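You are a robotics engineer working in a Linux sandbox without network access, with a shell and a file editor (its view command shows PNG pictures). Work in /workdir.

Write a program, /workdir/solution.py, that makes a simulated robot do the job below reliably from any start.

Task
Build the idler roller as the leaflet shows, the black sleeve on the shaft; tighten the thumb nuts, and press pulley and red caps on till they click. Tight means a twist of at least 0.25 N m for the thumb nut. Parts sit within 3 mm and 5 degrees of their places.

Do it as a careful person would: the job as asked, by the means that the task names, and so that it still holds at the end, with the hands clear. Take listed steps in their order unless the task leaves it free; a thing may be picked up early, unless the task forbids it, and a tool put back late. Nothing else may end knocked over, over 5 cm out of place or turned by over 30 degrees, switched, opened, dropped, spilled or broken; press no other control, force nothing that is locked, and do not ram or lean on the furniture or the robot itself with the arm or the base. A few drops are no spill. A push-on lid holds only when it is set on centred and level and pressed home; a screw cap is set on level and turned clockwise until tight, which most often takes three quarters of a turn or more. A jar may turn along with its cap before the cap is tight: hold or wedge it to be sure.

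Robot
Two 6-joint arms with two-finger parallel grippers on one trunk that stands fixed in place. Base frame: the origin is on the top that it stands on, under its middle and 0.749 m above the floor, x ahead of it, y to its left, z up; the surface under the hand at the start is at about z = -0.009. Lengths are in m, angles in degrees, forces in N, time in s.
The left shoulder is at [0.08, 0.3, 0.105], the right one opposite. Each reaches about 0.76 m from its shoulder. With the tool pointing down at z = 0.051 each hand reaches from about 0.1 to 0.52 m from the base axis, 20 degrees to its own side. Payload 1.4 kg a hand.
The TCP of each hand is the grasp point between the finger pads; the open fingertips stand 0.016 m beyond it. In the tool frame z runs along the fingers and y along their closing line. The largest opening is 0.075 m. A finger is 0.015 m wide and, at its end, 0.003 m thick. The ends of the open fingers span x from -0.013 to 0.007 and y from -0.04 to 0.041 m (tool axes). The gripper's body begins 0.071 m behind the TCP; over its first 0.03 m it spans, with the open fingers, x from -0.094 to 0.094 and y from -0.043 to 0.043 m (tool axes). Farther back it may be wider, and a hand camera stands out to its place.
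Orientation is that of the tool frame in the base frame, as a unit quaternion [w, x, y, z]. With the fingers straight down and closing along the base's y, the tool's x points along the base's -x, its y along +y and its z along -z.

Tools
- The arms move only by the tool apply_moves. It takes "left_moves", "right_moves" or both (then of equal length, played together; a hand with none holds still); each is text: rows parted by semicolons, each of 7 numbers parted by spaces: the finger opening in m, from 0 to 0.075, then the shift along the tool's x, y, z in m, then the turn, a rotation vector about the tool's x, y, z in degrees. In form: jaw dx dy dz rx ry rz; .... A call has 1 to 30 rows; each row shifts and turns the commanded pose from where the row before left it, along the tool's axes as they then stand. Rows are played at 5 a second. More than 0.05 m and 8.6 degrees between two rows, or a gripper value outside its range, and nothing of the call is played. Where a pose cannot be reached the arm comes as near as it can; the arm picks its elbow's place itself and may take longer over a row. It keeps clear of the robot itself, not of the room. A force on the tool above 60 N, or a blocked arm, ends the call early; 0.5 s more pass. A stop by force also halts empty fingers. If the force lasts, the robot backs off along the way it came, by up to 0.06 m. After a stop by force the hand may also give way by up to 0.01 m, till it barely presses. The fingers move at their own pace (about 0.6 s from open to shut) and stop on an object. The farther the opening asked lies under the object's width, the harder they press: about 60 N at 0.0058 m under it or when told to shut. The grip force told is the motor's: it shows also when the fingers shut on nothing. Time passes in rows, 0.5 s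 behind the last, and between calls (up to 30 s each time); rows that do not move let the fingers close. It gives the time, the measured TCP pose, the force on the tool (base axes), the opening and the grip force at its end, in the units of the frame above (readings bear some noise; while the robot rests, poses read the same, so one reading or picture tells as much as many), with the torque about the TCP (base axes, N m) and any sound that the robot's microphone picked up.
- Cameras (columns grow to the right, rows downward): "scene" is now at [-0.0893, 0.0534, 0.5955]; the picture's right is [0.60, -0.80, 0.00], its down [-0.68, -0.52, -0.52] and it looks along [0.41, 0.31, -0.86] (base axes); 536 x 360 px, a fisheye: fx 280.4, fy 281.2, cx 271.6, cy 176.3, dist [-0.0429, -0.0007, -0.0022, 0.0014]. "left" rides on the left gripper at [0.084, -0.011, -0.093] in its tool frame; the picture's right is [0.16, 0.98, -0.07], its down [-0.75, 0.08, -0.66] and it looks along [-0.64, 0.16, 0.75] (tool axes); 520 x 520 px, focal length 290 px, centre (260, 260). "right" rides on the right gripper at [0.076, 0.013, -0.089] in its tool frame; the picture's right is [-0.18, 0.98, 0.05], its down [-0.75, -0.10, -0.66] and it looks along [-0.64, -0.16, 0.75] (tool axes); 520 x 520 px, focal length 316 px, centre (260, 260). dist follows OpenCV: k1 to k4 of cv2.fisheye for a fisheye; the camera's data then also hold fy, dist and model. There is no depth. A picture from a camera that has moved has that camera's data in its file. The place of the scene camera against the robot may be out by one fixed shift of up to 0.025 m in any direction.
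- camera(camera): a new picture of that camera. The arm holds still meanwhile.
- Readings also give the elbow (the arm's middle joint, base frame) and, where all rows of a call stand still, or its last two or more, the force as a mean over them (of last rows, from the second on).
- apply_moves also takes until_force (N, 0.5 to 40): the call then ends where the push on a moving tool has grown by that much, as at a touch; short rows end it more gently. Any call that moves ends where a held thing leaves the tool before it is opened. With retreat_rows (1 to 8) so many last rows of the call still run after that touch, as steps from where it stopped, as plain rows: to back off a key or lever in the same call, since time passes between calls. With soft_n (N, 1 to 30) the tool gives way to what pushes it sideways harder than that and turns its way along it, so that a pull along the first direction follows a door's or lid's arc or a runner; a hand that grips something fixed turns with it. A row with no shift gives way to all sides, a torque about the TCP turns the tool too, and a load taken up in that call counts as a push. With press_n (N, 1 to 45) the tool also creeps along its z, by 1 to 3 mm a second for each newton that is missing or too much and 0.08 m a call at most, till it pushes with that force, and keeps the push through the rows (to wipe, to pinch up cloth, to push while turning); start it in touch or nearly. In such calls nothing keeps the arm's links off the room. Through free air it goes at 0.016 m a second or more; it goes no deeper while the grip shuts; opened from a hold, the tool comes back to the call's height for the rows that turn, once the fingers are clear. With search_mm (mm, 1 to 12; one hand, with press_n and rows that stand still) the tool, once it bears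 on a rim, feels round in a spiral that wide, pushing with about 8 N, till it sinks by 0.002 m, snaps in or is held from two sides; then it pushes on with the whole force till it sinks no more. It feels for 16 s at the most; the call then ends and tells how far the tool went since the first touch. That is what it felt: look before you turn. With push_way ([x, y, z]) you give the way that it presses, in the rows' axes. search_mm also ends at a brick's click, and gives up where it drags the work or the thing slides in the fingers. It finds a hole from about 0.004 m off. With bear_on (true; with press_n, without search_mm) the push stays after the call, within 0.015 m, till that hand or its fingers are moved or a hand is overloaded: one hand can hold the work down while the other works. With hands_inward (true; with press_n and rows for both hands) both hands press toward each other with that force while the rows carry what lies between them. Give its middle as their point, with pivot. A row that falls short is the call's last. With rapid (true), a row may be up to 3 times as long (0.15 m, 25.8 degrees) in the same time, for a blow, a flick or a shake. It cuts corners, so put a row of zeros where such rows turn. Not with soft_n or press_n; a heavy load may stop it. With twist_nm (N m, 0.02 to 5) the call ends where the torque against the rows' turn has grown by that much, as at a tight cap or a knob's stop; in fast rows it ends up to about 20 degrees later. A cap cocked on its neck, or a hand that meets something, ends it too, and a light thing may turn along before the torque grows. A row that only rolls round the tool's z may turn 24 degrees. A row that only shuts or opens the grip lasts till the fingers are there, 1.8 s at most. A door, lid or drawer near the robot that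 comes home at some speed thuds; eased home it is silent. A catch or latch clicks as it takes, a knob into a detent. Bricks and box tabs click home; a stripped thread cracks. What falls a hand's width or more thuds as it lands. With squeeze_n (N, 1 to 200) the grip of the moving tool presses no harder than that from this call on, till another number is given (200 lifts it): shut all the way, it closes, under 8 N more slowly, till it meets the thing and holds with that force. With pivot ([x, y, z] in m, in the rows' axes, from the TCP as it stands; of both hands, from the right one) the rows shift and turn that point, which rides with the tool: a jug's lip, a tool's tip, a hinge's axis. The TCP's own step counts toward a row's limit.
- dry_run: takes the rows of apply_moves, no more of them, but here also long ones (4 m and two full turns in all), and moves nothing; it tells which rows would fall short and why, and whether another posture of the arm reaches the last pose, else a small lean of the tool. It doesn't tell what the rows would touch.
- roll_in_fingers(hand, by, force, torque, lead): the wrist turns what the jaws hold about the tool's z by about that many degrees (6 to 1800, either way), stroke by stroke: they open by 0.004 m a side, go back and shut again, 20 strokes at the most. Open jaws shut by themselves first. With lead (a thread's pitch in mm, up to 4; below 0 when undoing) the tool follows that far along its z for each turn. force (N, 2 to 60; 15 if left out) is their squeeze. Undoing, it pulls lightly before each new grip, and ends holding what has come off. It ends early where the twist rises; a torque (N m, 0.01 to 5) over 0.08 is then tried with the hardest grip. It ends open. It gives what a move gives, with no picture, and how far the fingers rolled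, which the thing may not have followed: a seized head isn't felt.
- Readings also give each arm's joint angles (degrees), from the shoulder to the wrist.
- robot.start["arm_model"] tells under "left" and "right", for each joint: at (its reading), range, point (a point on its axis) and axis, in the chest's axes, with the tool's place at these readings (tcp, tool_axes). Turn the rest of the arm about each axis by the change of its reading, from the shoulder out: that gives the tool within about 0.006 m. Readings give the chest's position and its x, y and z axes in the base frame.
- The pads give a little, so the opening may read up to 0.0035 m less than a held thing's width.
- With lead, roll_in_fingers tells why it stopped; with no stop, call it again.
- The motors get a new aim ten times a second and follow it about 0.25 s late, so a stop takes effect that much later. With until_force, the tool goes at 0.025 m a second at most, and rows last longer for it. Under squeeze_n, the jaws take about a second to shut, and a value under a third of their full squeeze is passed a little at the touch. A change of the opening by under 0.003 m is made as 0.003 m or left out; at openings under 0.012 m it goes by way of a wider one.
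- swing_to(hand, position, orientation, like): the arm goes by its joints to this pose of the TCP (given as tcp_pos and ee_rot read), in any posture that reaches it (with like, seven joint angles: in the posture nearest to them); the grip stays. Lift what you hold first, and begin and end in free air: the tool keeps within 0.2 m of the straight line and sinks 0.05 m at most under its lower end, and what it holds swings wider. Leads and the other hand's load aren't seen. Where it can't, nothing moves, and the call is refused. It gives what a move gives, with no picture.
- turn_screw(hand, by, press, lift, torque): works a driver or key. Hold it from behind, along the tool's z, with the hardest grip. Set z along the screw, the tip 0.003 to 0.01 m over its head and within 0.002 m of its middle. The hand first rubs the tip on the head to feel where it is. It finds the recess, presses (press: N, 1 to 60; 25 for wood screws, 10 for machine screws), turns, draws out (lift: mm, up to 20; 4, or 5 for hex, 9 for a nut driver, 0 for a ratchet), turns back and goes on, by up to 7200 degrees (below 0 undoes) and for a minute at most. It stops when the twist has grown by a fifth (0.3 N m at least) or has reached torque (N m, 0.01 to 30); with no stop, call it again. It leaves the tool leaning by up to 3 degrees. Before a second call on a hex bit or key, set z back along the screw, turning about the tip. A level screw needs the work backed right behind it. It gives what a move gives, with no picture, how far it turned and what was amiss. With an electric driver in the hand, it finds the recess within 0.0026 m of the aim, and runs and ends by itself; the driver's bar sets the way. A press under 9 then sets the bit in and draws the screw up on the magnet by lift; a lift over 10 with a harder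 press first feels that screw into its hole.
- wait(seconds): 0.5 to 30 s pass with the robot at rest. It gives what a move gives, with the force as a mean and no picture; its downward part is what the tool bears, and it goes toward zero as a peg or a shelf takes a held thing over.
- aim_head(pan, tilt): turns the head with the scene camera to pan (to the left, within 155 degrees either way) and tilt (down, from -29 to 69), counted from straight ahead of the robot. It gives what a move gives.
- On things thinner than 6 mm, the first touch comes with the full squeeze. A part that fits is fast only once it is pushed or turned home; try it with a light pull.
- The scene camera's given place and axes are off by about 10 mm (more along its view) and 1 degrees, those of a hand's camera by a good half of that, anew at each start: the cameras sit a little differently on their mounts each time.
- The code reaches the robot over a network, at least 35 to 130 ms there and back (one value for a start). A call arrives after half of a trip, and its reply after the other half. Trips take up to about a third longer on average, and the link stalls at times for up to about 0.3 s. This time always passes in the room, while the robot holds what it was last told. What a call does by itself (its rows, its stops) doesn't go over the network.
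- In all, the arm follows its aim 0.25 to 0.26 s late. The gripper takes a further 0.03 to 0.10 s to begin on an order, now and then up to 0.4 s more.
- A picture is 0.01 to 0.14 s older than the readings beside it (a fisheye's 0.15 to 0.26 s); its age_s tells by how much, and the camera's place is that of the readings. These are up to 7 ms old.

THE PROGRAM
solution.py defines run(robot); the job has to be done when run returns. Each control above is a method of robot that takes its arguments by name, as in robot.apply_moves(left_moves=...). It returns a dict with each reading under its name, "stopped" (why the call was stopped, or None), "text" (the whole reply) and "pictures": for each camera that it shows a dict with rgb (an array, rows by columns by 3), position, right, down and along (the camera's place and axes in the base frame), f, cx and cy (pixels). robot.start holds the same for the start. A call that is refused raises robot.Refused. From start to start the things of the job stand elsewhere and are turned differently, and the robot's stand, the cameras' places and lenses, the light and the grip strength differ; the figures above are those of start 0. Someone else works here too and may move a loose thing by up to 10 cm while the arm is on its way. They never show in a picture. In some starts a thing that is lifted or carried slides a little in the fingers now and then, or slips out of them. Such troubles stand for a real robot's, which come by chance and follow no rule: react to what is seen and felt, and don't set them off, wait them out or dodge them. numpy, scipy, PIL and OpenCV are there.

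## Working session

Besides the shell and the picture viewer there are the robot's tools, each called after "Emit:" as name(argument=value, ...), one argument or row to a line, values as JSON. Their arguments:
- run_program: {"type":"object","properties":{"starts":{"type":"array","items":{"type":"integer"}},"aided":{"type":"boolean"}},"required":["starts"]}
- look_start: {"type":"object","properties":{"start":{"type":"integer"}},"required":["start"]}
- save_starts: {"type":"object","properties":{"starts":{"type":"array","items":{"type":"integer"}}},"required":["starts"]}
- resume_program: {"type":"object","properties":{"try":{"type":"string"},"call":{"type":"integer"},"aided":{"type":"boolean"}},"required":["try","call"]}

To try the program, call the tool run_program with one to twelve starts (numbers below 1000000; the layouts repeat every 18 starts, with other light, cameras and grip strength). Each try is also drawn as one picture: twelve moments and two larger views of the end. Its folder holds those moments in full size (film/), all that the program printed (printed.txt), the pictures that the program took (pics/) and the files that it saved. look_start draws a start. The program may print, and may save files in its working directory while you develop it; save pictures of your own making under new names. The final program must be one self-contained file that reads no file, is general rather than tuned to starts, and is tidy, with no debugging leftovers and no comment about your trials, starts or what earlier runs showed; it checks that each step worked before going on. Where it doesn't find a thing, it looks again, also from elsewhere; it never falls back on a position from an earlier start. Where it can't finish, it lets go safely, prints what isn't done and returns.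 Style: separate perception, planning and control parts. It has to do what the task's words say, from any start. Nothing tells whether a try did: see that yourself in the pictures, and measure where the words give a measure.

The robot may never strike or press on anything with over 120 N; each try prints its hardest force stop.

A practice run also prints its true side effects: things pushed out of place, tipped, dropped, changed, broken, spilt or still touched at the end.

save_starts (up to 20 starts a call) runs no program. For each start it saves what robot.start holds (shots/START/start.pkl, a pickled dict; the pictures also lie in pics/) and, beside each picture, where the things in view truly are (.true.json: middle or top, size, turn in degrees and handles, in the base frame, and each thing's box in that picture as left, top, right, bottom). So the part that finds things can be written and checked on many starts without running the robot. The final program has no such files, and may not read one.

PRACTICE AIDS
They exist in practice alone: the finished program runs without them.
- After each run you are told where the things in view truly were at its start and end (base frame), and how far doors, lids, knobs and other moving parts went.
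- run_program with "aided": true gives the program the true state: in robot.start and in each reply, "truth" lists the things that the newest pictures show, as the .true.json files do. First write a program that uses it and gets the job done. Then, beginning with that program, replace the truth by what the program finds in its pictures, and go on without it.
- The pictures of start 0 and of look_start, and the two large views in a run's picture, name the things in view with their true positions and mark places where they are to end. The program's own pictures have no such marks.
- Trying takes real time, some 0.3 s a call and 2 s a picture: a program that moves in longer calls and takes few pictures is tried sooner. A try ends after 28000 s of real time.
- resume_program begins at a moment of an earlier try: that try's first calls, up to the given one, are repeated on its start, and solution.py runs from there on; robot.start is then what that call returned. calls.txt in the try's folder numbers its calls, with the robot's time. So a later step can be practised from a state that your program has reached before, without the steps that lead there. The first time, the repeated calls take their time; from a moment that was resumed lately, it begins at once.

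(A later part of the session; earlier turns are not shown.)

```bash
cd /workdir && cat src/j_*.py; cat dev/harness.py
```

```text
# ======================================================================================
# The job: the steps of the leaflet
# ======================================================================================

ENDS = {"right": 1, "left": -1}
HOLLOW_UP, HOLLOW_DOWN = np.array([-Y, -Z, X]).T, np.array([Y, Z, X]).T
SHAFT_BACK, SHAFT_FORWARD, MOUTH_X = -11.0, 5.5, 77.0   # along the bed
SHELLS_END = PEDESTAL_X + SHELL_HALF
SHAFT_LIFT = 10.0                                       # degrees, for the sleeve to pass over the shell
NUT_TRAVEL, PITCH, NUT_OPENING = 8.5, 0.95, 38.0
TIGHT = 0.35                                            # N m, with a margin for the wrist's friction
RED_CAP_Z = 54.3
ATTEMPTS = 6


class Job(Hands):
    """Builds the roller step by step. A step that fails is begun again from how things are then."""

    def __init__(self, robot):
        super().__init__(robot)
        self.clicks_before = {}     # thing to be pressed on -> clicks heard before it was set on

    def steps(self):
        yield "finding the bed and the parts", self.prepare
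        for name, end in ENDS.items():
            yield f"the {name} lower shell", functools.partial(self.lay_lower_shell, end)
        yield "the shaft", self.lay_shaft
        yield "the sleeve", self.slide_on_sleeve
        yield "setting on the pulley", self.set_on_pulley
        yield "pressing the pulley home", self.press_pulley
        for name, end in ENDS.items():
            yield f"the {name} upper shell", functools.partial(self.lay_upper_shell, end)
        for name, end in ENDS.items():
            yield f"the {name} bearing cap", functools.partial(self.set_on_cap, end)
        for (name, end), (row, across) in itertools.product(ENDS.items(), (("far", 1), ("near", -1))):
            yield f"the {row} {name} thumb nut", functools.partial(self.screw_on_nut, end, across)
        for name, end in ENDS.items():
            yield f"setting on the {name} red cap", functools.partial(self.set_on_red_cap, end)
            yield f"pressing the {name} red cap home", functools.partial(self.press_red_cap, end)

    def persist(self, name, step):
        """Whether a step gets done in a few attempts."""
        for attempt in range(ATTEMPTS):
            try:
                if attempt:
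                    self.free_hands()
                if attempt and step != self.prepare:
                    self.check_bed()
                step()
                return True
            except Trouble as trouble:
                print(f"Trouble with {name}: {trouble}.")
        return False

    def stand_clear(self):
        self.free_hands()
        for arm in self.arms.values():
            self.park(arm)

    def place(self, x, y, z, matrix=np.eye(3)):
        return pose(np.array([x, y, z]) * self.belief.scale, matrix)

    def on_axis(self, x, lift=0.0):
        """A place on the shaft's axis, with its right end lifted by some degrees."""
        place = self.place(x, 0, AXIS_Z - 0.3) @ ALONG_X
        return turned(place, Y * -lift, self.place(-SHELLS_END, 0, AXIS_Z)[:3, 3])

    def along(self, place):
        return place[0, 3] / self.belief.scale

    def sitting(self, kind, place):
        """The built-in thing of a kind at about this place, if there is one."""
        return next((thing for thing in self.belief.all(kind) if thing.place is not None and gap(thing.place, place)[0] < 25), None)

    def leave(self, arm, thing, place, **limits):
        self.release(arm)
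        self.lift(arm, 35)
        self.confirm(arm, thing, place, **limits)

    def lay_lower_shell(self, end):
        seat = self.place(end * PEDESTAL_X, 0, AXIS_Z, HOLLOW_UP)
        arm, shell, (*_, seat) = self.fetch(SHELL, way_in(seat, Z * 30))
        self.hover(arm, shell, shifted(seat, Z * 7), 5, (1.3, 1.5, 0.6, 2, 2, 2))
        if not self.lower(arm, arm.held[shell].pose, seat, 2.5, self.to_and_fro()):
            raise Trouble("the shell does not go into its seat")
        self.leave(arm, shell, seat, most_tilt=15)

    def to_and_fro(self):
        return [self.bed.pose[:3, 0] * offset for offset in (1, -1, 1.5, -1.5, 2, -2, 2.5, -2.5, 3, -3)]

    def lay_shaft(self):
        arm, shaft, (*_, seat) = self.fetch(SHAFT, way_in(self.on_axis(SHAFT_BACK), Z * 45))
        self.hover(arm, shaft, shifted(seat, Z * 4), 8, (1, 1, 1.5, 1, 1, 10))
        arm.glide(self.bed.pose @ shifted(seat, Z * 2) @ inv(arm.held[shaft].pose), 5)
        self.lower(arm, arm.held[shaft].pose, seat, 3, [])
        self.leave(arm, shaft, seat, most_shift=6, most_tilt=2)

    def camera_outward(self, tools):
        """Rates hand poses by whether the camera looks over the held part at the bed."""
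        return np.where(tools[:, :3, 0] @ self.bed.pose[:3, 0] > 0, 0, np.inf)

    def behind_head(self, shaft, others=None):
        """Puts the left fingertips behind the shaft's head; returns their pose in the tool frame."""
        head = Z * -SHAFT_HALF * self.belief.scale
        return self.touch(self.arms["left"], shaft, head, self.bed.pose[:3, 0], 0, (0.1, 0.1, 6), others)

    def advance_shaft(self, shaft, tips):
        """Pushes the shaft forward with the left fingertips."""
        left = self.arms["left"]
        start, goal = self.along(self.place_of(left, tips)), SHAFT_FORWARD - SHAFT_HALF
        for x in np.linspace(start, goal, 2 + int(abs(goal - start) / 7))[1:]:
            left.settle(self.bed.pose @ self.place(x, 0, AXIS_Z), (1, 2, 2, 4, 4, 4), tips, tries=3)
        self.belief.mount(shaft, self.on_axis(SHAFT_FORWARD))

    def thread(self, kind, half, later, wish):
        """Holds a part's bore before the end of the shaft, and pushes the shaft into it from behind.

        Returns the part, its pose in the right tool, the later places and the left fingertips' pose in their tool.
        """
        left, right, shaft = self.arms["left"], self.arms["right"], self.belief.all(SHAFT)[0]
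        outside = self.on_axis(SHAFT_FORWARD + SHAFT_HALF + half + 5)
        places = [shifted(self.on_axis(MOUTH_X + half), Z * 45), shifted(outside, Z * 35), outside, self.on_axis(MOUTH_X + half)]
        _, thing, (_, over, outside, ready, *later) = self.fetch(kind, places + later, ("right",), wish)
        mouth = pose(Z * -half * self.belief.scale * np.sign(ready[0, 2]))
        self.belief.mount(shaft, self.on_axis(self.along(shaft.place)))
        self.measure(right, shaft, (0.1, 0.1, 6), 0.05)
        for place in (over, shifted(outside, Z * 3)):
            self.see(right, self.bed, thing)
            right.glide(self.bed.pose @ place @ inv(right.held[thing].pose))
        if self.along(shaft.place) + SHAFT_HALF > MOUTH_X - 2:
            self.align(right, thing, shifted(outside, Z * 5), (1, 1, 2, 3, 3, 10), mouth)
            for place in line(shifted(outside, Z * 5), shifted(ready, Z * 5 - X * 4), 6):
                right.settle(self.bed.pose @ place @ mouth, (1.5, 1.5, 1, 3, 3, 10), right.held[thing].pose @ mouth, tries=3)
            self.belief.mount(shaft, self.on_axis(SHAFT_BACK))
        right.glide(self.bed.pose @ shifted(ready, X * 2) @ inv(right.held[thing].pose), 5)
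        others = [self.belief.joints("right", self.bed.pose @ place @ inv(right.held[thing].pose)) for place in (ready, *later)]
        tips = self.behind_head(shaft, others)
        self.align(right, thing, ready, (0.6, 0.6, 1.5, 2, 2, 8), mouth)
        self.advance_shaft(shaft, tips)
        carried, way = right.held[thing].pose, self.bed.pose[:3, 0]

        def entered():
            return self.along(self.place_of(left, tips)) + 2 * SHAFT_HALF - self.along(self.place_of(right, carried @ mouth)) > 6

        pushes = [Push(right, carried @ mouth, -way), Push(left, tips, way)]
        if not self.link.wriggle(pushes, 4, spiral(way), entered):
            self.link.relax(left, right)
            right.glide(shifted(right.tool, way * 15), 4)
            raise Trouble(f"the {kind.name} does not go onto the shaft")
        self.link.relax(left, right)
        right.held = {}
        self.belief.mount(thing, self.place_of(right, carried))
        return thing, carried, later, tips

    def slide_on_sleeve(self):
        """Threads the sleeve on, lifts the shaft's end by it and slides it over the right shell to the middle."""
        left, right = self.arms["left"], self.arms["right"]
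        start = MOUTH_X + SLEEVE_HALF - 2
        later = [self.on_axis(start, SHAFT_LIFT), self.on_axis(PEDESTAL_X, SHAFT_LIFT), self.on_axis(0, SHAFT_LIFT), self.on_axis(0)]

        def wish(tools):
            return self.camera_outward(tools) + 10 * (tools[:, :3, 2] @ self.bed.pose[:3, 0])**2

        sleeve, carried, (*_, seat), tips = self.thread(SLEEVE, SLEEVE_HALF, later, wish)
        spin = inv(self.on_axis(0)) @ seat

        def go(x, lift):
            tool = self.bed.pose @ self.on_axis(x, lift) @ spin @ inv(carried)
            right.nudge(self.belief.joints("right", tool) - right.joints, free=lift == SHAFT_LIFT)

        right.set_jaws(0, squeeze_n=8)
        go(start, 0)
        right.bias = right.bias + right.lead_for(Z * 1.5)
        for lift in np.linspace(0, SHAFT_LIFT, 5)[1:]:
            go(start, lift)
        for x in np.linspace(start, 15, 11)[1:]:
            go(x, SHAFT_LIFT)
        left.glide(shifted(left.tool, self.bed.pose[:3, 0] * (SHAFT_BACK - SHAFT_FORWARD)))
        for x, lift in ((6, SHAFT_LIFT), (-1, SHAFT_LIFT), (-1, 6), (-1, 3.5)):
            go(x, lift)
        right.bias = np.zeros(6)
        self.lower(right, carried, seat, 3, self.to_and_fro())
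        self.belief.mount(self.belief.all(SHAFT)[0], self.on_axis(SHAFT_BACK))
        left.glide(shifted(left.tool, Z * 10 - self.bed.pose[:3, 0] * 15))
        self.leave(right, sleeve, seat, most_shift=3.5, most_tilt=3)

    def set_on_pulley(self):
        left, right, clicks = self.arms["left"], self.arms["right"], self.link.clicks
        pulley, carried, (seat,), tips = self.thread(PULLEY, PULLEY_HALF, [self.on_axis(MOUTH_X + PULLEY_HALF)], self.camera_outward)
        self.clicks_before[pulley], way = clicks, self.bed.pose[:3, 0]
        pushes = [Push(right, carried, -way), Push(left, tips, way)]
        short = self.place_of(right, carried)[0, 3] - seat[0, 3]
        self.link.ramp({right: pushes[0].aim(6, shift=-way * short), left: pushes[1].aim(6)}, rows=8)
        self.link.relax(left, right)
        self.leave(right, pulley, seat, most_shift=6, most_tilt=8)

    def press_pulley(self):
        """Presses the pulley on with the right fingertips, against the left ones behind the shaft's head."""
        left, right, way = self.arms["left"], self.arms["right"], self.bed.pose[:3, 0]
        shaft, pulley = self.belief.all(SHAFT)[0], self.belief.all(PULLEY)[0]
        self.belief.mount(pulley, self.on_axis(self.along(pulley.place)))
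        left_tips = self.behind_head(shaft)
        self.advance_shaft(shaft, left_tips)
        right_tips = self.touch(right, pulley, np.array([0, 2, PULLEY_HALF * self.belief.scale]), -way, 20, (0.1, 0.1, 4))
        if self.link.clicks == self.clicks_before[pulley]:
            self.link.press(Push(right, right_tips, -way), Push(left, left_tips, way))
        right.glide(shifted(right.tool, way * 15 + Z * 10))
        left.glide(shifted(left.tool, -way * 15 + Z * 10))
        if self.link.clicks == self.clicks_before[pulley]:
            raise Trouble("the pulley did not click")
        self.belief.mount(pulley, self.on_axis(SHAFT_HALF))

    def lay_upper_shell(self, end):
        def crosswise(tools):
            return np.where(abs(tools[:, :3, 1] @ self.bed.pose[:3, 0]) < 0.5, 0, np.inf)

        seat = self.place(end * PEDESTAL_X, 0, AXIS_Z, HOLLOW_DOWN)
        arm, shell, (*_, seat) = self.fetch(SHELL, way_in(seat, Z * 35), wish=crosswise)
        self.hover(arm, shell, shifted(seat, Z * 6), 6, (1, 1.5, 0.5, 1.5, 2, 2))
        if not self.lower(arm, arm.held[shell].pose, seat, 1, self.to_and_fro()):
            raise Trouble("the shell does not go down on the shaft")
        self.leave(arm, shell, seat)

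    def set_on_cap(self, end):
        seat = self.place(end * PEDESTAL_X, 0, AXIS_Z)
        studs = (STUD_TOP - AXIS_Z) * self.belief.scale
        arm, cap, (*_, seat) = self.fetch(CAP, way_in(seat, Z * 45))
        self.hover(arm, cap, shifted(seat, Z * (studs - 1)), 5, (0.5, 0.5, 1.5, 2, 2, 0.8))
        carried = arm.held[cap].pose
        if not self.lower(arm, carried, shifted(seat, Z * (studs - 6)), 3, spiral(Z)):
            raise Trouble("the cap does not go onto the studs")
        arm.glide(self.bed.pose @ shifted(seat, Z * 5) @ inv(carried), 4)
        if not self.lower(arm, carried, seat, 2, self.to_and_fro()):
            raise Trouble("the cap does not go down on the shell")
        self.leave(arm, cap, seat)

    def screw_on_nut(self, end, across):
        """Sets a nut on its stud and turns it down, stroke by stroke, till it is tight."""
        def upright(tools):
            return np.where(tools[:, 2, 2] < -0.992, 0, np.inf)

        seat = self.place(end * PEDESTAL_X, across * STUD_Y, AXIS_Z + EAR)
        start = shifted(seat, Z * NUT_TRAVEL * self.belief.scale)
        grasp, width = NUT.grasps[TILTS.index(0)], NUT.widths[0]
        strokes = {arm: self.planner.stroke(arm.side, way_in(self.bed.pose @ seat, Z * 15), grasp)
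                   for arm in self.nearest_arms(apply(self.bed.pose, seat[:3, 3]))}
        arm = max(strokes, key=lambda arm: min(len(strokes[arm]), 26))
        turns, nut, carried = strokes[arm], self.sitting(NUT, seat), None
        if len(turns) < 4:
            raise Trouble("no hand can turn a nut there")
        if nut:
            self.travel(arm, self.bed.pose @ shifted(start, Z * 25) @ turns[len(turns) // 2] @ grasp, NUT_OPENING)
            self.measure(arm, nut, (0.2, 0.2, 3), 0.3)
            arm.glide(self.bed.pose @ start @ turns[len(turns) // 2] @ grasp)
        else:
            _, nut, (*_, start) = self.fetch(NUT, way_in(start, Z * 25), (arm.side,), upright)
            self.hover(arm, nut, shifted(start, Z * 4), 3.5, (0.5, 0.5, 1.2, 1.5, 1.5, 30))
            if not self.lower(arm, arm.held[nut].pose, start, 1.5, spiral(Z)):
                raise Trouble("the nut does not go onto its stud")
            carried = arm.held.pop(nut).pose
            self.belief.mount(nut, start)

        def spun(some_turns, rise, hold):
            frame = self.bed.pose @ shifted(seat, Z * (nut.place[2, 3] - seat[2, 3] + rise))
            return [self.belief.joints(arm.side, frame @ each @ hold) for each in some_turns]

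        def reached():
            return int(np.argmin([gap(arm.tool, self.bed.pose @ seat @ each @ grasp)[1] for each in turns]))

        stiff = 0
        for _ in range(int(np.ceil((NUT_TRAVEL + 4) / PITCH * 45 / (len(turns) - 1)))):
            if carried is not None:
                near_seat = nut.place[2, 3] - seat[2, 3] < 2
                stiff = stiff + 1 if self.twist(arm, spun(turns[reached():], -2, inv(carried)), 8 * near_seat) else 0
                self.link.relax(arm)
                arm.set_jaws(NUT_OPENING)
            if stiff >= 2:
                break
            if stiff:
                arm.renew_aim()
            arm.follow(spun(turns[reached()::-1], 2, grasp))
            self.belief.mount(nut, shifted(seat, Z * (nut.place[2, 3] - seat[2, 3])) @ turns[0])
            if not (self.measure(arm, nut, (0.2, 0.2, 1), 0.3) or self.measure(arm, nut, (0.4, 0.4, 3), 1)):
                raise Trouble("the nut is not seen on its stud")
            arm.settle(nut.pose @ grasp, (1.2, 1.5, 1.5, 2, 2, 10))
            carried = self.grip(arm, nut, grasp, width)
        arm.set_jaws(NUT_OPENING)
        self.lift(arm, 30)
        if nut.place[2, 3] - seat[2, 3] > 2:
            raise Trouble("the nut does not run down to the cap")
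        if stiff < 2:
            raise Trouble("the nut does not get tight")
        self.belief.mount(nut, seat)

    def twist(self, arm, path, weight):
        """Turns the hand along a path, bearing down so that the bed stays put; returns whether the nut got stiff."""
        lead = arm.lead_for(-Z * weight)
        aims = np.array(arm.aims_along(path)) + lead
        for part in np.array_split(np.arange(len(path)), 1 + len(path) // 16):
            try:
                arm.play(aims[part], np.array(path)[part], rest=0, twist_nm=TIGHT + 0.1)
            except Trouble as stop:
                if "torque grew" not in str(stop):
                    raise
                return True
            if arm.moment[2] > TIGHT:
                return True
        return False

    def set_on_red_cap(self, end):
        seat = self.place(end * PEDESTAL_X, 0, RED_CAP_Z)
        cap = self.sitting(CAP, seat)
        arm, red_cap, (*_, seat) = self.fetch(RED_CAP, way_in(seat, Z * 30))
        self.clicks_before[red_cap] = self.link.clicks
        self.measure(arm, cap, (0.5, 0.5, 0.1), (0.1, 0.1, 1))
        seat = shifted(seat, (cap.place[:3, 3] - seat[:3, 3]) * [1, 1, 0])
        self.hover(arm, red_cap, shifted(seat, Z * 5.5), 3.5, (0.5, 0.5, 1.2, 2, 2, 30))
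        if not self.lower(arm, arm.held[red_cap].pose, seat, 2.5, spiral(Z)):
            raise Trouble("the red cap does not go onto its nipple")
        self.leave(arm, red_cap, shifted(seat, Z), most_shift=3, most_tilt=12)

    def press_red_cap(self, end):
        red_cap = self.sitting(RED_CAP, self.place(end * PEDESTAL_X, 0, RED_CAP_Z))
        if self.link.clicks == self.clicks_before[red_cap]:
            arm = self.nearest_arms(red_cap.middle)[0]
            self.park(self.arms[OPPOSITE[arm.side]])
            tips = self.touch(arm, red_cap, Z * RED_HEIGHT * self.belief.scale, -Z, 0, 0.5)
            self.link.press(Push(arm, tips, -Z))
            self.lift(arm, 30)
        if self.link.clicks == self.clicks_before[red_cap]:
            raise Trouble("the red cap did not click")


def run(robot):
    job = Job(robot)
    to_do = list(job.steps())
    while to_do and job.persist(*to_do[0]):
        to_do.pop(0)
    job.persist("standing clear", job.stand_clear)
    print("Not done: " + ", ".join(name for name, _ in to_do) + "." if to_do else "The idler roller is built.")
# ---- development harness ----
import pickle,time,traceback,base64,zlib,os
np.set_printoptions(precision=2,suppress=True,linewidth=200)
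NAMES={'bearing shell':SHELL,'idler shaft':SHAFT,'roller sleeve':SLEEVE,'belt pulley':PULLEY,'bearing cap':CAP,'thumb nut':NUT,'nipple cap':RED_CAP,'bearing bed':BED}
class DV: calls=0;clock=0;truth=[];pics=[];f=None;n=0;bench=None;t0=time.process_time();last=None
def log(*a):
    if DV.f is None: DV.f=open('log.txt','w')
    print('%4d %6.1f'%(DV.calls,DV.clock),*[round(float(x),2) if isinstance(x,(float,np.floating)) else x for x in a],file=DV.f,flush=True)
class Proxy:
    def __init__(s,r): s.r=r;s.start=r.start;s.Refused=r.Refused
    def __getattr__(s,n):
        def f(**k):
            DV.calls+=1
            try: r=getattr(s.r,n)(**k)
            except s.Refused as e: log('REFUSED',n,str(e)[:300]);raise
            DV.clock=r.get('clock',DV.clock)
            if n=='camera': DV.truth=r.get('truth') or [];DV.n+=1
            else: DV.last=r
            x=[l for l in r['text'].split('\n') if l.strip() and 'joints allow' not in l and not l.startswith(('left_','right_','clock','chest','head pan'))] if n!='camera' or 'heard' in r['text'] else []
            if x or r.get('stopped'): log('  >>',n,{a:b for a,b in k.items() if 'moves' not in a and a not in('position','orientation')},' | '.join(x)[:600])
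            return r
        return f
def truth_of(thing):
    c=[t for t in DV.truth if NAMES.get(t['name']) is thing.kind]
    if c:
        t=min(c,key=lambda t:norm(np.array(t['centre'])*1000-thing.middle))
        if norm(np.array(t['centre'])*1000-thing.middle)<60: return t
def wrap(cls,name,after=None,before=None):
    f=getattr(cls,name)
    def g(*a,**k):
        if before: before(*a,**k)
        r=f(*a,**k)
        if after: after(r,*a,**k)
        return r
    setattr(cls,name,g)
def rec(picture):
    if not hasattr(picture,'rec'):
        picture.rec=dict(n=DV.n,call=DV.calls,focal=picture.focal,centre=picture.centre+.5,white=picture.white,fits=[],truth=DV.truth,jpg=cv2.imencode('.jpg',picture.rgb,[1,96,cv2.IMWRITE_JPEG_SAMPLING_FACTOR,cv2.IMWRITE_JPEG_SAMPLING_FACTOR_444])[1].tobytes() if picture.size[0]!=520 else None);DV.pics.append(picture.rec)
    return picture.rec
def _pic(p,s,arm): rec(p).update(side=arm.side,camera=p.camera,tool=arm.tool,width=arm.width,joints=arm.joints,scale=s.belief.scale,table=s.belief.table,things=[(t.kind.name,t.pose) for t in s.belief.things])
wrap(Eyes,'picture',_pic)
_refine=refine
def refine(*a,**k):
    DV.fit=_refine(*a,**k);return DV.fit
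def _match(r,s,picture,thing,doubt,starts=()):
    f=r or DV.fit;d=difference(f.pose,thing.pose)
    rec(picture)['fits'].append(dict(kind=thing.kind.name,prior=inv(picture.camera)@thing.pose,pose=inv(picture.camera)@f.pose,camera=picture.camera,doubt=doubt,ok=bool(r),support=f.support))
    log('    p%d'%DV.n,thing.kind.name,'ok' if r else 'NOT SEEN','s%.2f v%.2f'%(f.support,f.shown),d.round(1),'m%.0f'%(d@np.linalg.solve(doubt,d)))
wrap(Eyes,'match',_match)
def _settle(r,s,goal,tol,carried=np.eye(4),**k): log('   settle',r,DV.calls-DV.c0,(s.misfit(goal,tol,carried)[0]*tol).round(1))
wrap(Arm,'settle',_settle,lambda *a,**k:setattr(DV,'c0',DV.calls))
wrap(Bench,'calibrate_camera',lambda r,s,arm:log('mount',arm.side,r,s.eyes.mounts[arm.side][:3,3],s.eyes.whites[arm.side]))
def state(b):
    B=b.belief;log('scale',B.scale*100,'table',B.table)
    for s in SIDES: log(s,B.values[s,'offsets'],difference(B.values[s,'base'],pose(arm_base(s))),difference(B.values[s,'hand'],np.eye(4)))
    for t in B.things: log('  ',t.kind.name,t.middle.round(1),t.pose[:3,2],t.pose[2,1],t.place is not None)
class _P(pickle.Pickler):
    def persistent_id(s,o):
        if isinstance(o,Proxy): return 'robot'
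        if isinstance(o,Kind): return 'k'+o.name
        if isinstance(o,type) and globals().get(o.__name__) is o and o.__name__!='Rotation': return 'c'+o.__name__
        if isinstance(o,Outline): return 'none'
class _U(pickle.Unpickler):
    def persistent_load(s,i): return DV.robot if i=='robot' else None if i=='none' else globals()[i[1:]] if i[0]=='c' else [k for k in NAMES.values() if k.name==i[1:]][0]
def checkpoint(b,name):
    f=b.planner.furniture;b.planner.furniture=[];_P(open('ck%04d.pkl'%DV.calls,'wb')).dump(b);b.planner.furniture=f;log('== CHECKPOINT',name,'cpu',time.process_time()-DV.t0)
def restore(robot):
    import io
    b=_U(io.BytesIO(zlib.decompress(base64.b64decode(CK)))).load();b.belief.resize();b.furnish();DV.calls=CK_CALL;return b
def bedrel(t):
    u=[x for x in DV.truth if x['name']=='bearing bed']
    if u: DV.bedt=u[0]
    u=getattr(DV,'bedt',None)
    if u: return (rot(Z*-(u['yaw']%180-180))@(np.array(t['centre'])-[*u['centre'][:2],u['foot_top_z'][0]])*1000).round(1)
def tr(b,thing):
    t=truth_of(thing)
    if t: log('  TRUTH',thing.kind.name,bedrel(t),t['yaw'],t['tilt'],'belief',apply(inv(b.bed.pose),thing.middle).round(1))
def onbed():
    return ' '.join('%s%s/%s'%(t['name'].split()[-1][:3],bedrel(t),t['tilt']) for t in DV.truth if t['name'] in NAMES and t['name']!='bearing bed' and bedrel(t) is not None and abs(bedrel(t)[0])<110 and abs(bedrel(t)[1])<50)
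class Stop(Exception): pass
_print=print
def print(*a,**k):
    if 'file' in k: return _print(*a,**k)
    log('PRINT',*a)
    if 'Trouble' in a[0]: log('   at',' < '.join('%s:%d'%(f.name,f.lineno) for f in traceback.extract_tb(__import__('sys').exc_info()[2])[::-1] if f.name!='g'))
_persist=Job.persist
def persist(b,name,step):
    names=[n for n,_ in b.steps()];i=names.index(name) if name in names else 99
    if i<getattr(b,'dev_done',0): return True
    if i>=globals().get('STOP',999): raise Stop
    log('== STEP',i,name);r=_persist(b,name,step);log('== RESULT',i,r,onbed(),'bed',getattr(DV,'bedt',{}).get('centre'),getattr(DV,'bedt',{}).get('yaw'))
    if i==0: state(b)
    if r and i<99: b.dev_done=i+1;checkpoint(b,name)
    if not r and globals().get('QUIT'): raise Stop
    return r
Job.persist=persist
_run=run;_Job=Job
def run(robot):
    global Job
    DV.robot=robot=Proxy(robot);b=None
    try:
        b=DV.bench=restore(robot) if 'CK' in globals() else Job(robot)
        def once(robot):
            global Job
            Job=_Job;return b
        if 'main' in globals(): main(b)
        Job=once;_run(robot)
    except Stop: pass
    except Exception: log('CRASH',traceback.format_exc()[-1500:]);_print(traceback.format_exc()[-80:])
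    log('END cpu',time.process_time()-DV.t0);pickle.dump(DV.pics,open('pics.pkl','wb'))
def _n0(s,step,**k): DV.nj=s.joints;DV.na=s.aim-s.motors
def verbose(): wrap(Arm,'nudge',lambda r,s,step,**k:log('      nudge',step.round(2),'got',(s.joints-DV.nj).round(2),'lead',DV.na.round(1),(s.aim-s.motors).round(1)),_n0)
def forces(): return [np.round(DV.last[s+'_force']) for s in SIDES]
wrap(Planner,'first_leg',lambda r,s,things,e:log(' LEG',r.thing.kind.name,r.thing.middle.round(),r.side,[i for i,g in enumerate(r.thing.kind.grasps) if np.allclose(g,r.grasp)],r.stopover and r.stopover.stations[-1][:3,3].round()))
wrap(Hands,'grip',lambda r,s,arm,thing,grasp,width:log('  grip',arm.width,width,difference(r,inv(grasp)).round(1)))
wrap(Hands,'align',lambda r,s,arm,thing,*a:tr(s,thing))
wrap(Hands,'measure',lambda r,s,arm,thing,*a:(log('  measure',r,thing.kind.name,thing.place[:3,3].round(1)),tr(s,thing)))
wrap(Hands,'lower',lambda r,s,arm,carried,place,*a:log('  lower',r,difference(s.place_of(arm,carried),place).round(1)))
wrap(Link,'ramp',lambda r,s,aims,**k:log('    ramp',*[(a.side[0],apply(inv(a.belief.bed.pose)@a.tool,FINGERTIPS).round(1).tolist()) for a in aims],*forces()))
wrap(Eyes,'other_way_round',lambda r,s,p,t,f:t.kind in (SHAFT,SHELL) and log('      other way','%.2f'%DV.fit.support,'FLIPPED' if r is not None else ''))
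wrap(Job,'twist',lambda r,s,arm,path,w:log('  twist',r,len(path),w,arm.moment,arm.width))
```

```bash
cd /workdir && cat src/d_*.py
```

```text
# ======================================================================================
# Perception: pictures and the fitting of shapes to their edges
# ======================================================================================

# Bounds of log(red / green) and log(blue / green) in a white-balanced picture.
COLOURS = {
    "green": (-9, -0.18, -0.6, 0.04),
    "blue": (-9, -0.12, 0.18, 9),
    "red": (0.5, 9, -0.7, 0.4),
    "bronze": (0.15, 0.8, -9, -0.22),
    "yellow": (0.05, 0.55, -9, -0.35),
    "grey": (-0.2, 0.17, -0.17, 0.2),
}


def camera_frame(data):
    u, _, v = np.linalg.svd(np.array([data["right"], data["down"], data["along"]]).T)
    return pose(np.array(data["position"]) * 1000, u @ v)


class Picture:
    """A pinhole picture, its camera's pose, and the (shape, pose) pairs that block its view."""

    def __init__(self, rgb, focal, centre, camera, white=(1, 1, 1), blockers=()):
        self.rgb, self.focal, self.centre = rgb, focal, np.array(centre) - 0.5
        self.camera, self.white, self.blockers = camera, np.float32(white), list(blockers)
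        self.size = np.array(rgb.shape[1::-1])
        channels = cv2.cvtColor(rgb, cv2.COLOR_RGB2YCrCb) * np.float32([1, 1.5, 1.5])
        self.features = cv2.GaussianBlur(channels, (0, 0), 0.6)
        self.cache = {}

    @property
    def eye(self):
        return self.camera[:3, 3]

    def project(self, points):
        local = (points - self.eye) @ self.camera[:3, :3]
        return local[..., :2] / np.maximum(local[..., 2:], 1e-3) * self.focal + self.centre

    def on_level(self, pixels, height):
        """Where the pixels' rays meet a level plane; far away for rays that miss it."""
        flat = (np.asarray(pixels, float) - self.centre) / self.focal
        rays = flat @ self.camera[:3, :2].T + self.camera[:3, 2]
        return self.eye + rays * (height - self.eye[2]) / np.minimum(rays[..., 2:], -1e-3)

    def frames(self, points, margin=4):
        pixels = self.project(points)
        return np.all((pixels > margin) & (pixels < self.size - 1 - margin), -1)

    def shows(self, points, blockers=()):
        shown = self.frames(points)
        for shape, frame in [*self.blockers, *blockers]:
            local = inv(frame)
            shown[shown] = ~shape.hides(apply(local, self.eye), apply(local, points[shown]), -0.8)
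        return shown

    def sample(self, image, points):
        x, y = np.clip(np.round(self.project(points)), 0, self.size - 1).astype(int).T
        return image[y, x]

    def colour(self, name):
        if name not in self.cache:
            light = np.log(cv2.GaussianBlur(self.rgb / self.white, (0, 0), 1.0) + 4)
            red, blue = light[..., 0] - light[..., 1], light[..., 2] - light[..., 1]
            a, b, c, d = COLOURS[name]
            self.cache[name] = np.float32((red > a) & (red < b) & (blue > c) & (blue < d))
        return self.cache[name]

    def directions(self, shrink):
        """Edge directions as vectors of the doubled angle, in the shrunk picture."""
        if shrink not in self.cache:
            small = cv2.GaussianBlur(shrunk(self.features, shrink), (0, 0), 0.8)
            gx, gy = (cv2.Sobel(small, cv2.CV_32F, k, 1 - k) / 8 for k in (1, 0))
            xx, yy, xy = (gx * gx).sum(2), (gy * gy).sum(2), (gx * gy).sum(2)
            around = cv2.GaussianBlur(xx + yy, (0, 0), 2.0)
            self.cache[shrink] = np.dstack([xx - yy, 2 * xy]) / (xx + yy + 5 + 0.2 * around)[..., None]
        return self.cache[shrink]

    def agreement(self, pixels, normals, shrink):
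        """For each row of pixels, how well the edges there run across the normals."""
        grid = np.float32((pixels + 0.5) / shrink - 0.5)
        seen = cv2.remap(self.directions(shrink), grid, None, cv2.INTER_LINEAR)
        return np.sum(seen * doubled(normals), 2).mean(1)

    def edges_across(self, pixels, normals, reach):
        """Offsets and strengths of the edges found along each normal."""
        steps = np.arange(-reach - 1.5, reach + 1.6, 0.5)
        profile = 0
        for aside in (-1.5, 0, 1.5):
            starts = pixels + aside * normals[:, ::-1] * [-1, 1]
            grid = np.float32(starts[:, None] + steps[:, None] * normals[:, None])
            profile = profile + cv2.remap(self.features, grid, None, cv2.INTER_CUBIC,
                                          borderMode=cv2.BORDER_REPLICATE) / 3
        slope = norm(profile[:, 2:] - profile[:, :-2])
        a, b, c = slope[:, :-2], slope[:, 1:-1], slope[:, 2:]
        peak = (b > a) & (b >= c)
        return steps[2:-2] + 0.25 * peak * (a - c) / np.minimum(a - 2 * b + c, -1e-6), b * peak

    def contour(self, shape, frame, blockers=()):
        """Indices of the shape's contour points that show, and their share of all."""
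        index = shape.contour(apply(inv(frame), self.eye))
        shown = index[self.shows(apply(frame, shape.points[index]), blockers)]
        return shown, shape.lengths[shown].sum() / max(shape.lengths[index].sum(), 1e-9)

    def trace(self, shape, index, frame):
        """Base-frame places, pixels and picture normals of contour points."""
        points = apply(frame, shape.points[index])
        pixels = self.project(points)
        along = unit(self.project(points + 0.1 * shape.tangents[index] @ frame[:3, :3].T) - pixels)
        return points, pixels, along[:, ::-1] * [1, -1]

    def sensitivity(self, points, normals):
        """Pixels along each normal for a millimetre of each point's shift."""
        local = (points - self.eye) @ self.camera[:3, :3]
        depth = -np.sum(normals * local[:, :2], 1) / local[:, 2]
        return np.c_[normals, depth] * self.focal / local[:, 2:] @ self.camera[:3, :3].T


def shrunk(image, shrink):
    return cv2.resize(image, None, fx=1 / shrink, fy=1 / shrink, interpolation=cv2.INTER_AREA)


def doubled(normals):
    a, b = np.moveaxis(normals, -1, 0)
    return np.float32(np.stack([a * a - b * b, 2 * a * b], -1))


def spread(shift, tilt, axes=np.eye(3)):
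    """Covariance of a pose from its deviations along and about the given axes."""
    sigmas = np.r_[np.broadcast_to(shift, 3), np.broadcast_to(tilt, 3)]
    both = np.kron(np.eye(2), axes[:3, :3])
    return both @ np.diag(sigmas**2.0) @ both.T


def difference(a, b):
    return np.r_[a[:3, 3] - b[:3, 3], rotvec(a @ inv(b))]


def moved(frame, change):
    return shifted(turned(frame, change[3:]), change[:3])


def lever(frame, about):
    """How a pose changes with another one to which it is fixed."""
    result = np.eye(6)
    result[:3, 3:] = np.radians(np.cross(np.eye(3), frame[:3, 3] - about[:3, 3])).T
    return result


@dataclass
class Fit:
    pose: np.ndarray
    covariance: np.ndarray
    support: float = 0.0    # share of the visible contour that lies on edges
    shown: float = 0.0      # share of the contour that is visible


def match_edges(offsets, strengths, width):
    """Each point's mean offset to the edges near it, and how sure that is."""
    weights = (strengths**2 / (strengths**2 + 16) * np.sqrt(np.minimum(strengths, 40) / 10)
               * np.exp(-0.5 * (offsets / width)**2))
    total = weights.sum(1)
    return (weights * offsets).sum(1) / (total + 1e-9), total / (total + 0.08)


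def refine(picture, shape, start, prior, covariance, blockers=(), widths=(3, 2, 1.3, 0.9, 0.7)):
    """The pose near start at which the shape's contour lies on the picture's edges."""
    frame, stiffness = start, np.linalg.inv(covariance)
    for stage, width in enumerate(widths):
        if stage % 2 == 0:
            index, shown = picture.contour(shape, frame, blockers)
        if len(index) < 10:
            return Fit(prior, covariance)
        _, origins, across = picture.trace(shape, index, frame)
        offsets, strengths = picture.edges_across(origins, across, np.ceil(2.5 * width + 1))
        for _ in range(4):
            points, pixels, normals = picture.trace(shape, index, frame)
            gone = np.sum((pixels - origins) * across, 1)
            misses, sure = match_edges(offsets - gone[:, None], strengths, width)
            slopes = picture.sensitivity(points, normals)
            slopes = np.c_[slopes, np.radians(np.cross(points - frame[:3, 3], slopes))]
            if shape.round:
                slopes[:, 3:] -= np.outer(slopes[:, 3:] @ frame[:3, 2], frame[:3, 2])
            weighted = slopes.T * sure * shape.weights[index] / (2 * width)**2
            information = weighted @ slopes + stiffness
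            frame = moved(frame, np.linalg.solve(
                information, weighted @ misses + stiffness @ difference(prior, frame)))
    seen = unit(cv2.remap(picture.directions(1), np.float32(pixels[None]), None, cv2.INTER_LINEAR)[0])
    parallel = np.sum(seen * doubled(normals), 1) > 0.6
    support = np.average(sure * parallel, weights=shape.weights[index] + 1e-9)
    return Fit(frame, np.linalg.inv(information), support, shown)


def slide(picture, kind, frame, reach, shrink, index=None):
    """Best match within reach (shrunk pixels) of the pose: its score and its shift in pixels."""
    key = (shrink, kind.colour, reach)
    if key not in picture.cache:
        layers = [*np.moveaxis(picture.directions(shrink), 2, 0),
                  shrunk(picture.colour(kind.colour), shrink)]
        picture.cache[key] = [sliding_window_view(np.pad(layer, 2 * reach + 1), (2 * reach + 1,) * 2)
                              for layer in layers]
    cosines, sines, colour = picture.cache[key]

    def windows(layer, pixels):
        cells = np.round((pixels + 0.5) / shrink + reach + 0.5)
        x, y = np.clip(cells, 0, np.array(layer.shape[1::-1]) - 1).astype(int).T
        return layer[y, x].reshape(len(x), -1)

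    if index is None:
        index = kind.shape.coarse_contour(apply(inv(frame), picture.eye))
    _, pixels, normals = picture.trace(kind.shape, index, frame)
    cosine, sine = doubled(normals).T
    scores = cosine @ windows(cosines, pixels) + sine @ windows(sines, pixels)
    scores = scores / len(index) + 0.5 * windows(colour, picture.project(apply(frame, kind.core))).mean(0)
    row, column = divmod(scores.argmax(), 2 * reach + 1)
    return scores.max(), (np.array([column, row]) - reach) * shrink


def track(picture, kind, prior, covariance, reach, blockers=()):
    """Finds a thing again within about reach (mm) of where it is believed to be."""
    index, _ = picture.contour(kind.shape, prior, blockers)
    if len(index) < 10:
        return Fit(prior, covariance)
    size = apply(inv(picture.camera) @ prior, kind.shape.points[index].mean(0))[2] / picture.focal
    shrink = 1 if reach < 16 * size else 2
    _, shift = slide(picture, kind, prior, int(reach / size / shrink) + 1, shrink,
                     index[::len(index) // 250 + 1])
    start = shifted(prior, picture.camera[:3, :2] @ shift * size)
    return refine(picture, kind.shape, start, prior, covariance, blockers)


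# ======================================================================================
# Perception: finding things in a picture
# ======================================================================================

def surroundings(picture, shape, frame, distance=4.0):
    """Pixels on a ring a little outside the shape's outline."""
    hull = cv2.convexHull(np.float32(picture.project(apply(frame, shape.points[::3]))))[:, 0]
    ring = np.vstack([hull, hull[:1]])
    along = np.r_[0, np.cumsum(norm(np.diff(ring, axis=0)))]
    at = np.linspace(0, along[-1], 48, endpoint=False)
    ring = np.c_[np.interp(at, along, ring[:, 0]), np.interp(at, along, ring[:, 1])]
    normals = np.array([normal for _, _, normal, _ in polygon_sides(ring)])
    ring += normals * max(3.0, distance * picture.focal / norm(frame[:3, 3] - picture.eye))
    x, y = np.clip(np.round(ring), 0, picture.size - 1).astype(int).T
    return y, x


def looks_like(picture, kind, frame, blockers=()):
    """Whether the inside of the outline has the colour of that kind of part."""
    core = apply(frame, kind.core)
    core = core[picture.shows(core, blockers)]
    return len(core) < 3 or picture.sample(picture.colour(kind.colour), core).mean() > 0.4


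def stands_out(picture, kind, frame):
    """Whether the outline parts a thing from its surroundings, unlike a patch of something else."""
    ring, light = surroundings(picture, kind.shape, frame), picture.features[..., 0]
    if kind.colour != "grey":
        return picture.colour(kind.colour)[ring].mean() < 0.35
    if kind is NUT:
        face = frame @ pose(Z * NUT.shape.high[2] * (frame[2, 2] > 0))
        hole, rim = (np.median(picture.sample(light, apply(face, [heading(a) * radius for a in range(0, 360, 30)])))
                     for radius in (2, 5.3))
        return abs(frame[2, 2]) < 0.7 or hole < 0.85 * max(rim, 0.7 * np.median(light[ring]))
    inside = picture.sample(picture.features, apply(frame, kind.core))
    outside = np.median(picture.features[ring], 0)
    if kind is SLEEVE and np.percentile(inside[:, 0], 25) > 0.6 * np.percentile(light, 90):
        return False
    return np.median(norm((inside - outside) * [1, 2, 2])) > 0.25 * outside[0]


WIDE_SEARCH = (4, 3, 2, 1.3, 0.9, 0.7)


def detect(picture, kind, floor, rests, where=lambda point: True, blockers=(), height_doubt=5):
    """All things of a kind that lie on the floor height in one of the rests, best first."""
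    shape, reach = kind.shape, 14

    def shrink_at(point):
        return max(1, round(2 * shape.radius * picture.focal / norm(point - picture.eye) / 60))

    def best_of(rest, yaws, point, shrink, cells):
        frames = [kind.lying(rest, yaw, np.r_[point[:2], floor]) for yaw in yaws]
        results = [slide(picture, kind, frame, cells, shrink) for frame in frames]
        best = int(np.argmax([score for score, _ in results]))
        score, shift = results[best]
        return score, yaws[best], picture.on_level(picture.project(point) + shift, point[2])

    def worth_trying(pixel, point, shrink):
        size = reach + 0.5 * shape.radius * picture.focal / norm(point - picture.eye) / shrink
        (x0, y0), (x1, y1) = np.maximum(pixel / shrink + [[-size], [size]], 0).astype(int)
        edges = norm(picture.directions(shrink)[y0:y1, x0:x1]) > 0.4
        colour = picture.colour(kind.colour)[y0 * shrink:y1 * shrink, x0 * shrink:x1 * shrink]
        return edges.sum() > 25 and colour.sum() > (shape.radius * picture.focal / norm(point - picture.eye))**2 / 8

    found = []
    for rest in rests:
        height = apply(kind.lying(rest, 0, Z * floor), shape.middle)[2]
        step = 10 if shape.radius > 40 else 20
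        upright = kind.round and abs(rot(rest)[2, 2]) > 0.9
        yaws = [0] if upright else range(0, 360 if kind in (SHAFT, NUT, RED_CAP) or rest[1] else 180, step)
        leads, row = [], 10
        while row < picture.size[1]:
            shrink = shrink_at(picture.on_level([picture.centre[0], row], height))
            pixels = np.array([(x, row) for x in range(10, picture.size[0], 2 * reach * shrink - 3)])
            points = picture.on_level(pixels, height)
            leads += [best_of(rest, yaws, point, shrink, reach)
                      for pixel, point, shown in zip(pixels, points, picture.shows(points))
                      if shown and where(point) and worth_trying(pixel, point, shrink)]
            row += 2 * reach * shrink - 3
        tried = []
        for score, yaw, point in sorted(leads, key=lambda lead: -lead[0]):
            if score < 0.5 or len(tried) > kind.count + 3:
                break
            if any(norm(point - other) < 12 for other in tried):
                continue
            tried.append(point)
            for share in (1, 0.5, 0.25):
                near = [yaw + step * share * k + flip for k in (0, -1, 1)
                        for flip in ((0, 180) if kind is SHAFT else (0,))]
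                shrink = max(1, round(shrink_at(point) * max(share, 0.5)))
                _, yaw, point = best_of(rest, near[:1] if upright else near, point, shrink, 7)
            start = kind.lying(rest, yaw, np.r_[point[:2], floor])
            doubt = spread((15, 15, height_doubt), (2, 2, 15))
            if kind is SHELL and start[2, 1] < -0.5:
                doubt = doubt + spread(0, (0, 0, 15), start)
            starts = [start, kind.reversed(start)] if kind is SHAFT else [start]
            fit = max((refine(picture, shape, each, each, doubt, blockers, WIDE_SEARCH) for each in starts),
                      key=lambda fit: fit.support)
            if (fit.support > kind.support and fit.shown > 0.75 and stands_out(picture, kind, fit.pose)
                    and looks_like(picture, kind, fit.pose, blockers)):
                found.append(fit)
    kept = []
    for fit in sorted(found, key=lambda fit: -fit.support):
        if not any(overlap(kind, fit.pose, kind, other.pose) for other in kept):
            kept.append(fit)
    return kept


def overlap(kind, frame, other, other_frame, slack=3.0):
    """Whether two things would take up the same room."""
    core = apply(inv(other_frame) @ frame, kind.core)
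    return np.mean(other.shape.distance(core) < slack) > 0.3


def find_tray(pictures, parts, table):
    """The pose and size of the tray round these points, by the straight edges of its rim."""
    middle = np.r_[parts[:, :2].mean(0), table]

    def best_rim(yaw):
        normal, along = heading(yaw), heading(yaw + 90)
        offsets = ((parts - middle) @ normal).max() + np.arange(8, 170, 1.5)
        starts = middle + offsets[:, None, None] * normal + np.arange(-100, 101, 10)[:, None] * along
        total, count = 0, 20
        for picture in pictures:
            inside = ((picture.eye - middle) @ normal < offsets)[:, None, None]
            for points in (starts + Z * TRAY_RIM - normal * np.where(inside, 0, 3),
                           starts + inside * (Z * TRAY_FLOOR - 3 * normal)):
                pixels = picture.project(points)
                normals = unit(picture.project(points + along) - pixels)[..., ::-1] * [1, -1]
                total = total + picture.agreement(pixels, normals, 2) * points.shape[1]
                count = count + picture.frames(points).sum(1)
        scores = total / count
        return scores.max(), offsets[scores.argmax()]

    scores, offsets = np.array([best_rim(yaw) for yaw in range(360)]).T.reshape(2, 4, 90)
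    yaw = scores.sum(0).argmax()
    ahead, left, behind, right = offsets[:, yaw]
    frame = pose(middle, rot(Z * yaw)) @ pose(((ahead - behind) / 2, (left - right) / 2, 0))
    return frame, (ahead + behind, left + right)


def fit_mount(side, shots):
    """The hand camera's pose in the tool frame, its colour cast and the fit's support, from views of the fingers.

    Each shot is a picture whose camera pose is the stated one in the tool frame, and the opening.
    """
    stated = shots[0][0].camera
    doubt = lever(np.eye(4), stated) @ spread((6, 3, 6), 0.4) @ lever(np.eye(4), stated).T

    def fitted(start, widths):
        fit, supports = Fit(np.eye(4), doubt), []
        for picture, opening in shots:
            fit = refine(picture, hand_shape(side, opening), start, fit.pose, fit.covariance, widths=widths)
            start = fit.pose
            supports.append(fit.support)
        return np.mean(supports), fit.pose

    shifts = np.mgrid[-21:22:1.5, -21:22:1.5, -12:13:1.5].reshape(3, 29, -1)[[1, 2, 0]].transpose(1, 2, 0)
    scores = 0
    for picture, opening in shots:
        shape = hand_shape(side, opening)
        index = shape.contour(picture.eye)
        points, _, normals = picture.trace(shape, index[shape.weights[index] > 0.5][::4], np.eye(4))
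        scores = scores + np.array([picture.agreement(picture.project(points + level[:, None]), normals, 4)
                                    for level in shifts])
    starts = [pose(shifts[level, scores[level].argmax()]) for level in np.argsort(-scores.max(1))[:7]]
    _, best = max((fitted(start, (3, 1.5, 1)) for start in starts), key=lambda each: each[0])
    support, hand = fitted(best, (1.5, 0.9))
    white = np.mean([picture.sample(picture.rgb, apply(hand, list(itertools.product(
        range(-18, 3, 2), (opening / 2 + 1, -opening / 2 - 1), range(-35, -12, 2))))) for picture, opening in shots], (0, 1))
    return inv(hand) @ stated, np.float32(white / white[1]), support


def head_picture(data):
    """The fisheye's picture as a pinhole camera that looks straight down would take it."""
    fisheye = camera_frame(data)
    camera = pose(fisheye[:3, 3], np.array([-Y, -X, -Z]).T)
    focal, centre, size = 260.0, (560.5, 700.5), (1120, 700)
    pixels = np.dstack(np.meshgrid(np.arange(size[0]), np.arange(size[1]))) + 0.5
    rays = np.dstack([(pixels - centre) / focal, np.ones(size[::-1])]) @ camera[:3, :3].T @ fisheye[:3, :3]
    theta = np.arctan2(norm(rays[..., :2]), rays[..., 2])
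    radius = theta * np.polyval([*data["dist"][::-1], 1], theta**2)
    source = unit(rays[..., :2]) * radius[..., None] * [data["f"], data["fy"]] + [data["cx"], data["cy"]]
    rgb = cv2.remap(data["rgb"], np.float32(source - 0.5), None, cv2.INTER_CUBIC)
    picture = Picture(rgb, focal, centre, camera)
    bench = np.array([(x, y, 0.0) for x in range(60, 420, 10) for y in range(-450, 451, 10)])
    colours = picture.sample(cv2.blur(rgb, (3, 3)), bench) + 1.0
    colours = colours[colours[:, 1] > np.median(colours[:, 1])]
    # The bench may be greenish itself, so a little more green than it has must count.
    picture.white = np.float32(np.median(colours / colours[:, 1:2], 0) * [1.1, 1, 1.02])
    return picture


def find_leaflet(picture, bed):
    """The pose of the card that stands behind the bed, by the outline of its face."""
    half, depth, height = LEAFLET_SIZE
    corners = np.array([(-half, -depth, 0), (half, -depth, 0), (half, 0, height), (-half, 0, height)])
    sides = np.roll(corners, -1, 0) - corners
    points = np.vstack([corners + share * sides for share in np.linspace(0.03, 0.97, 16)])
    tangents = np.tile(unit(sides), (16, 1))
    places = apply(bed, list(itertools.product(range(-220, 221, 7), range(170, 420, 6), [0])))
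    best = (-1, None)
    for yaw in np.arange(-40, 41, 2.0):
        axes = rot(Z * yaw) @ bed[:3, :3]
        pixels, ahead = (picture.project(places[:, None] + p @ axes.T) for p in (points, points + tangents))
        scores = picture.agreement(pixels, unit(ahead - pixels)[..., ::-1] * [1, -1], 3)
        best = max(best, (scores.max(), pose(places[scores.argmax()], axes)), key=lambda b: b[0])
    return best
```

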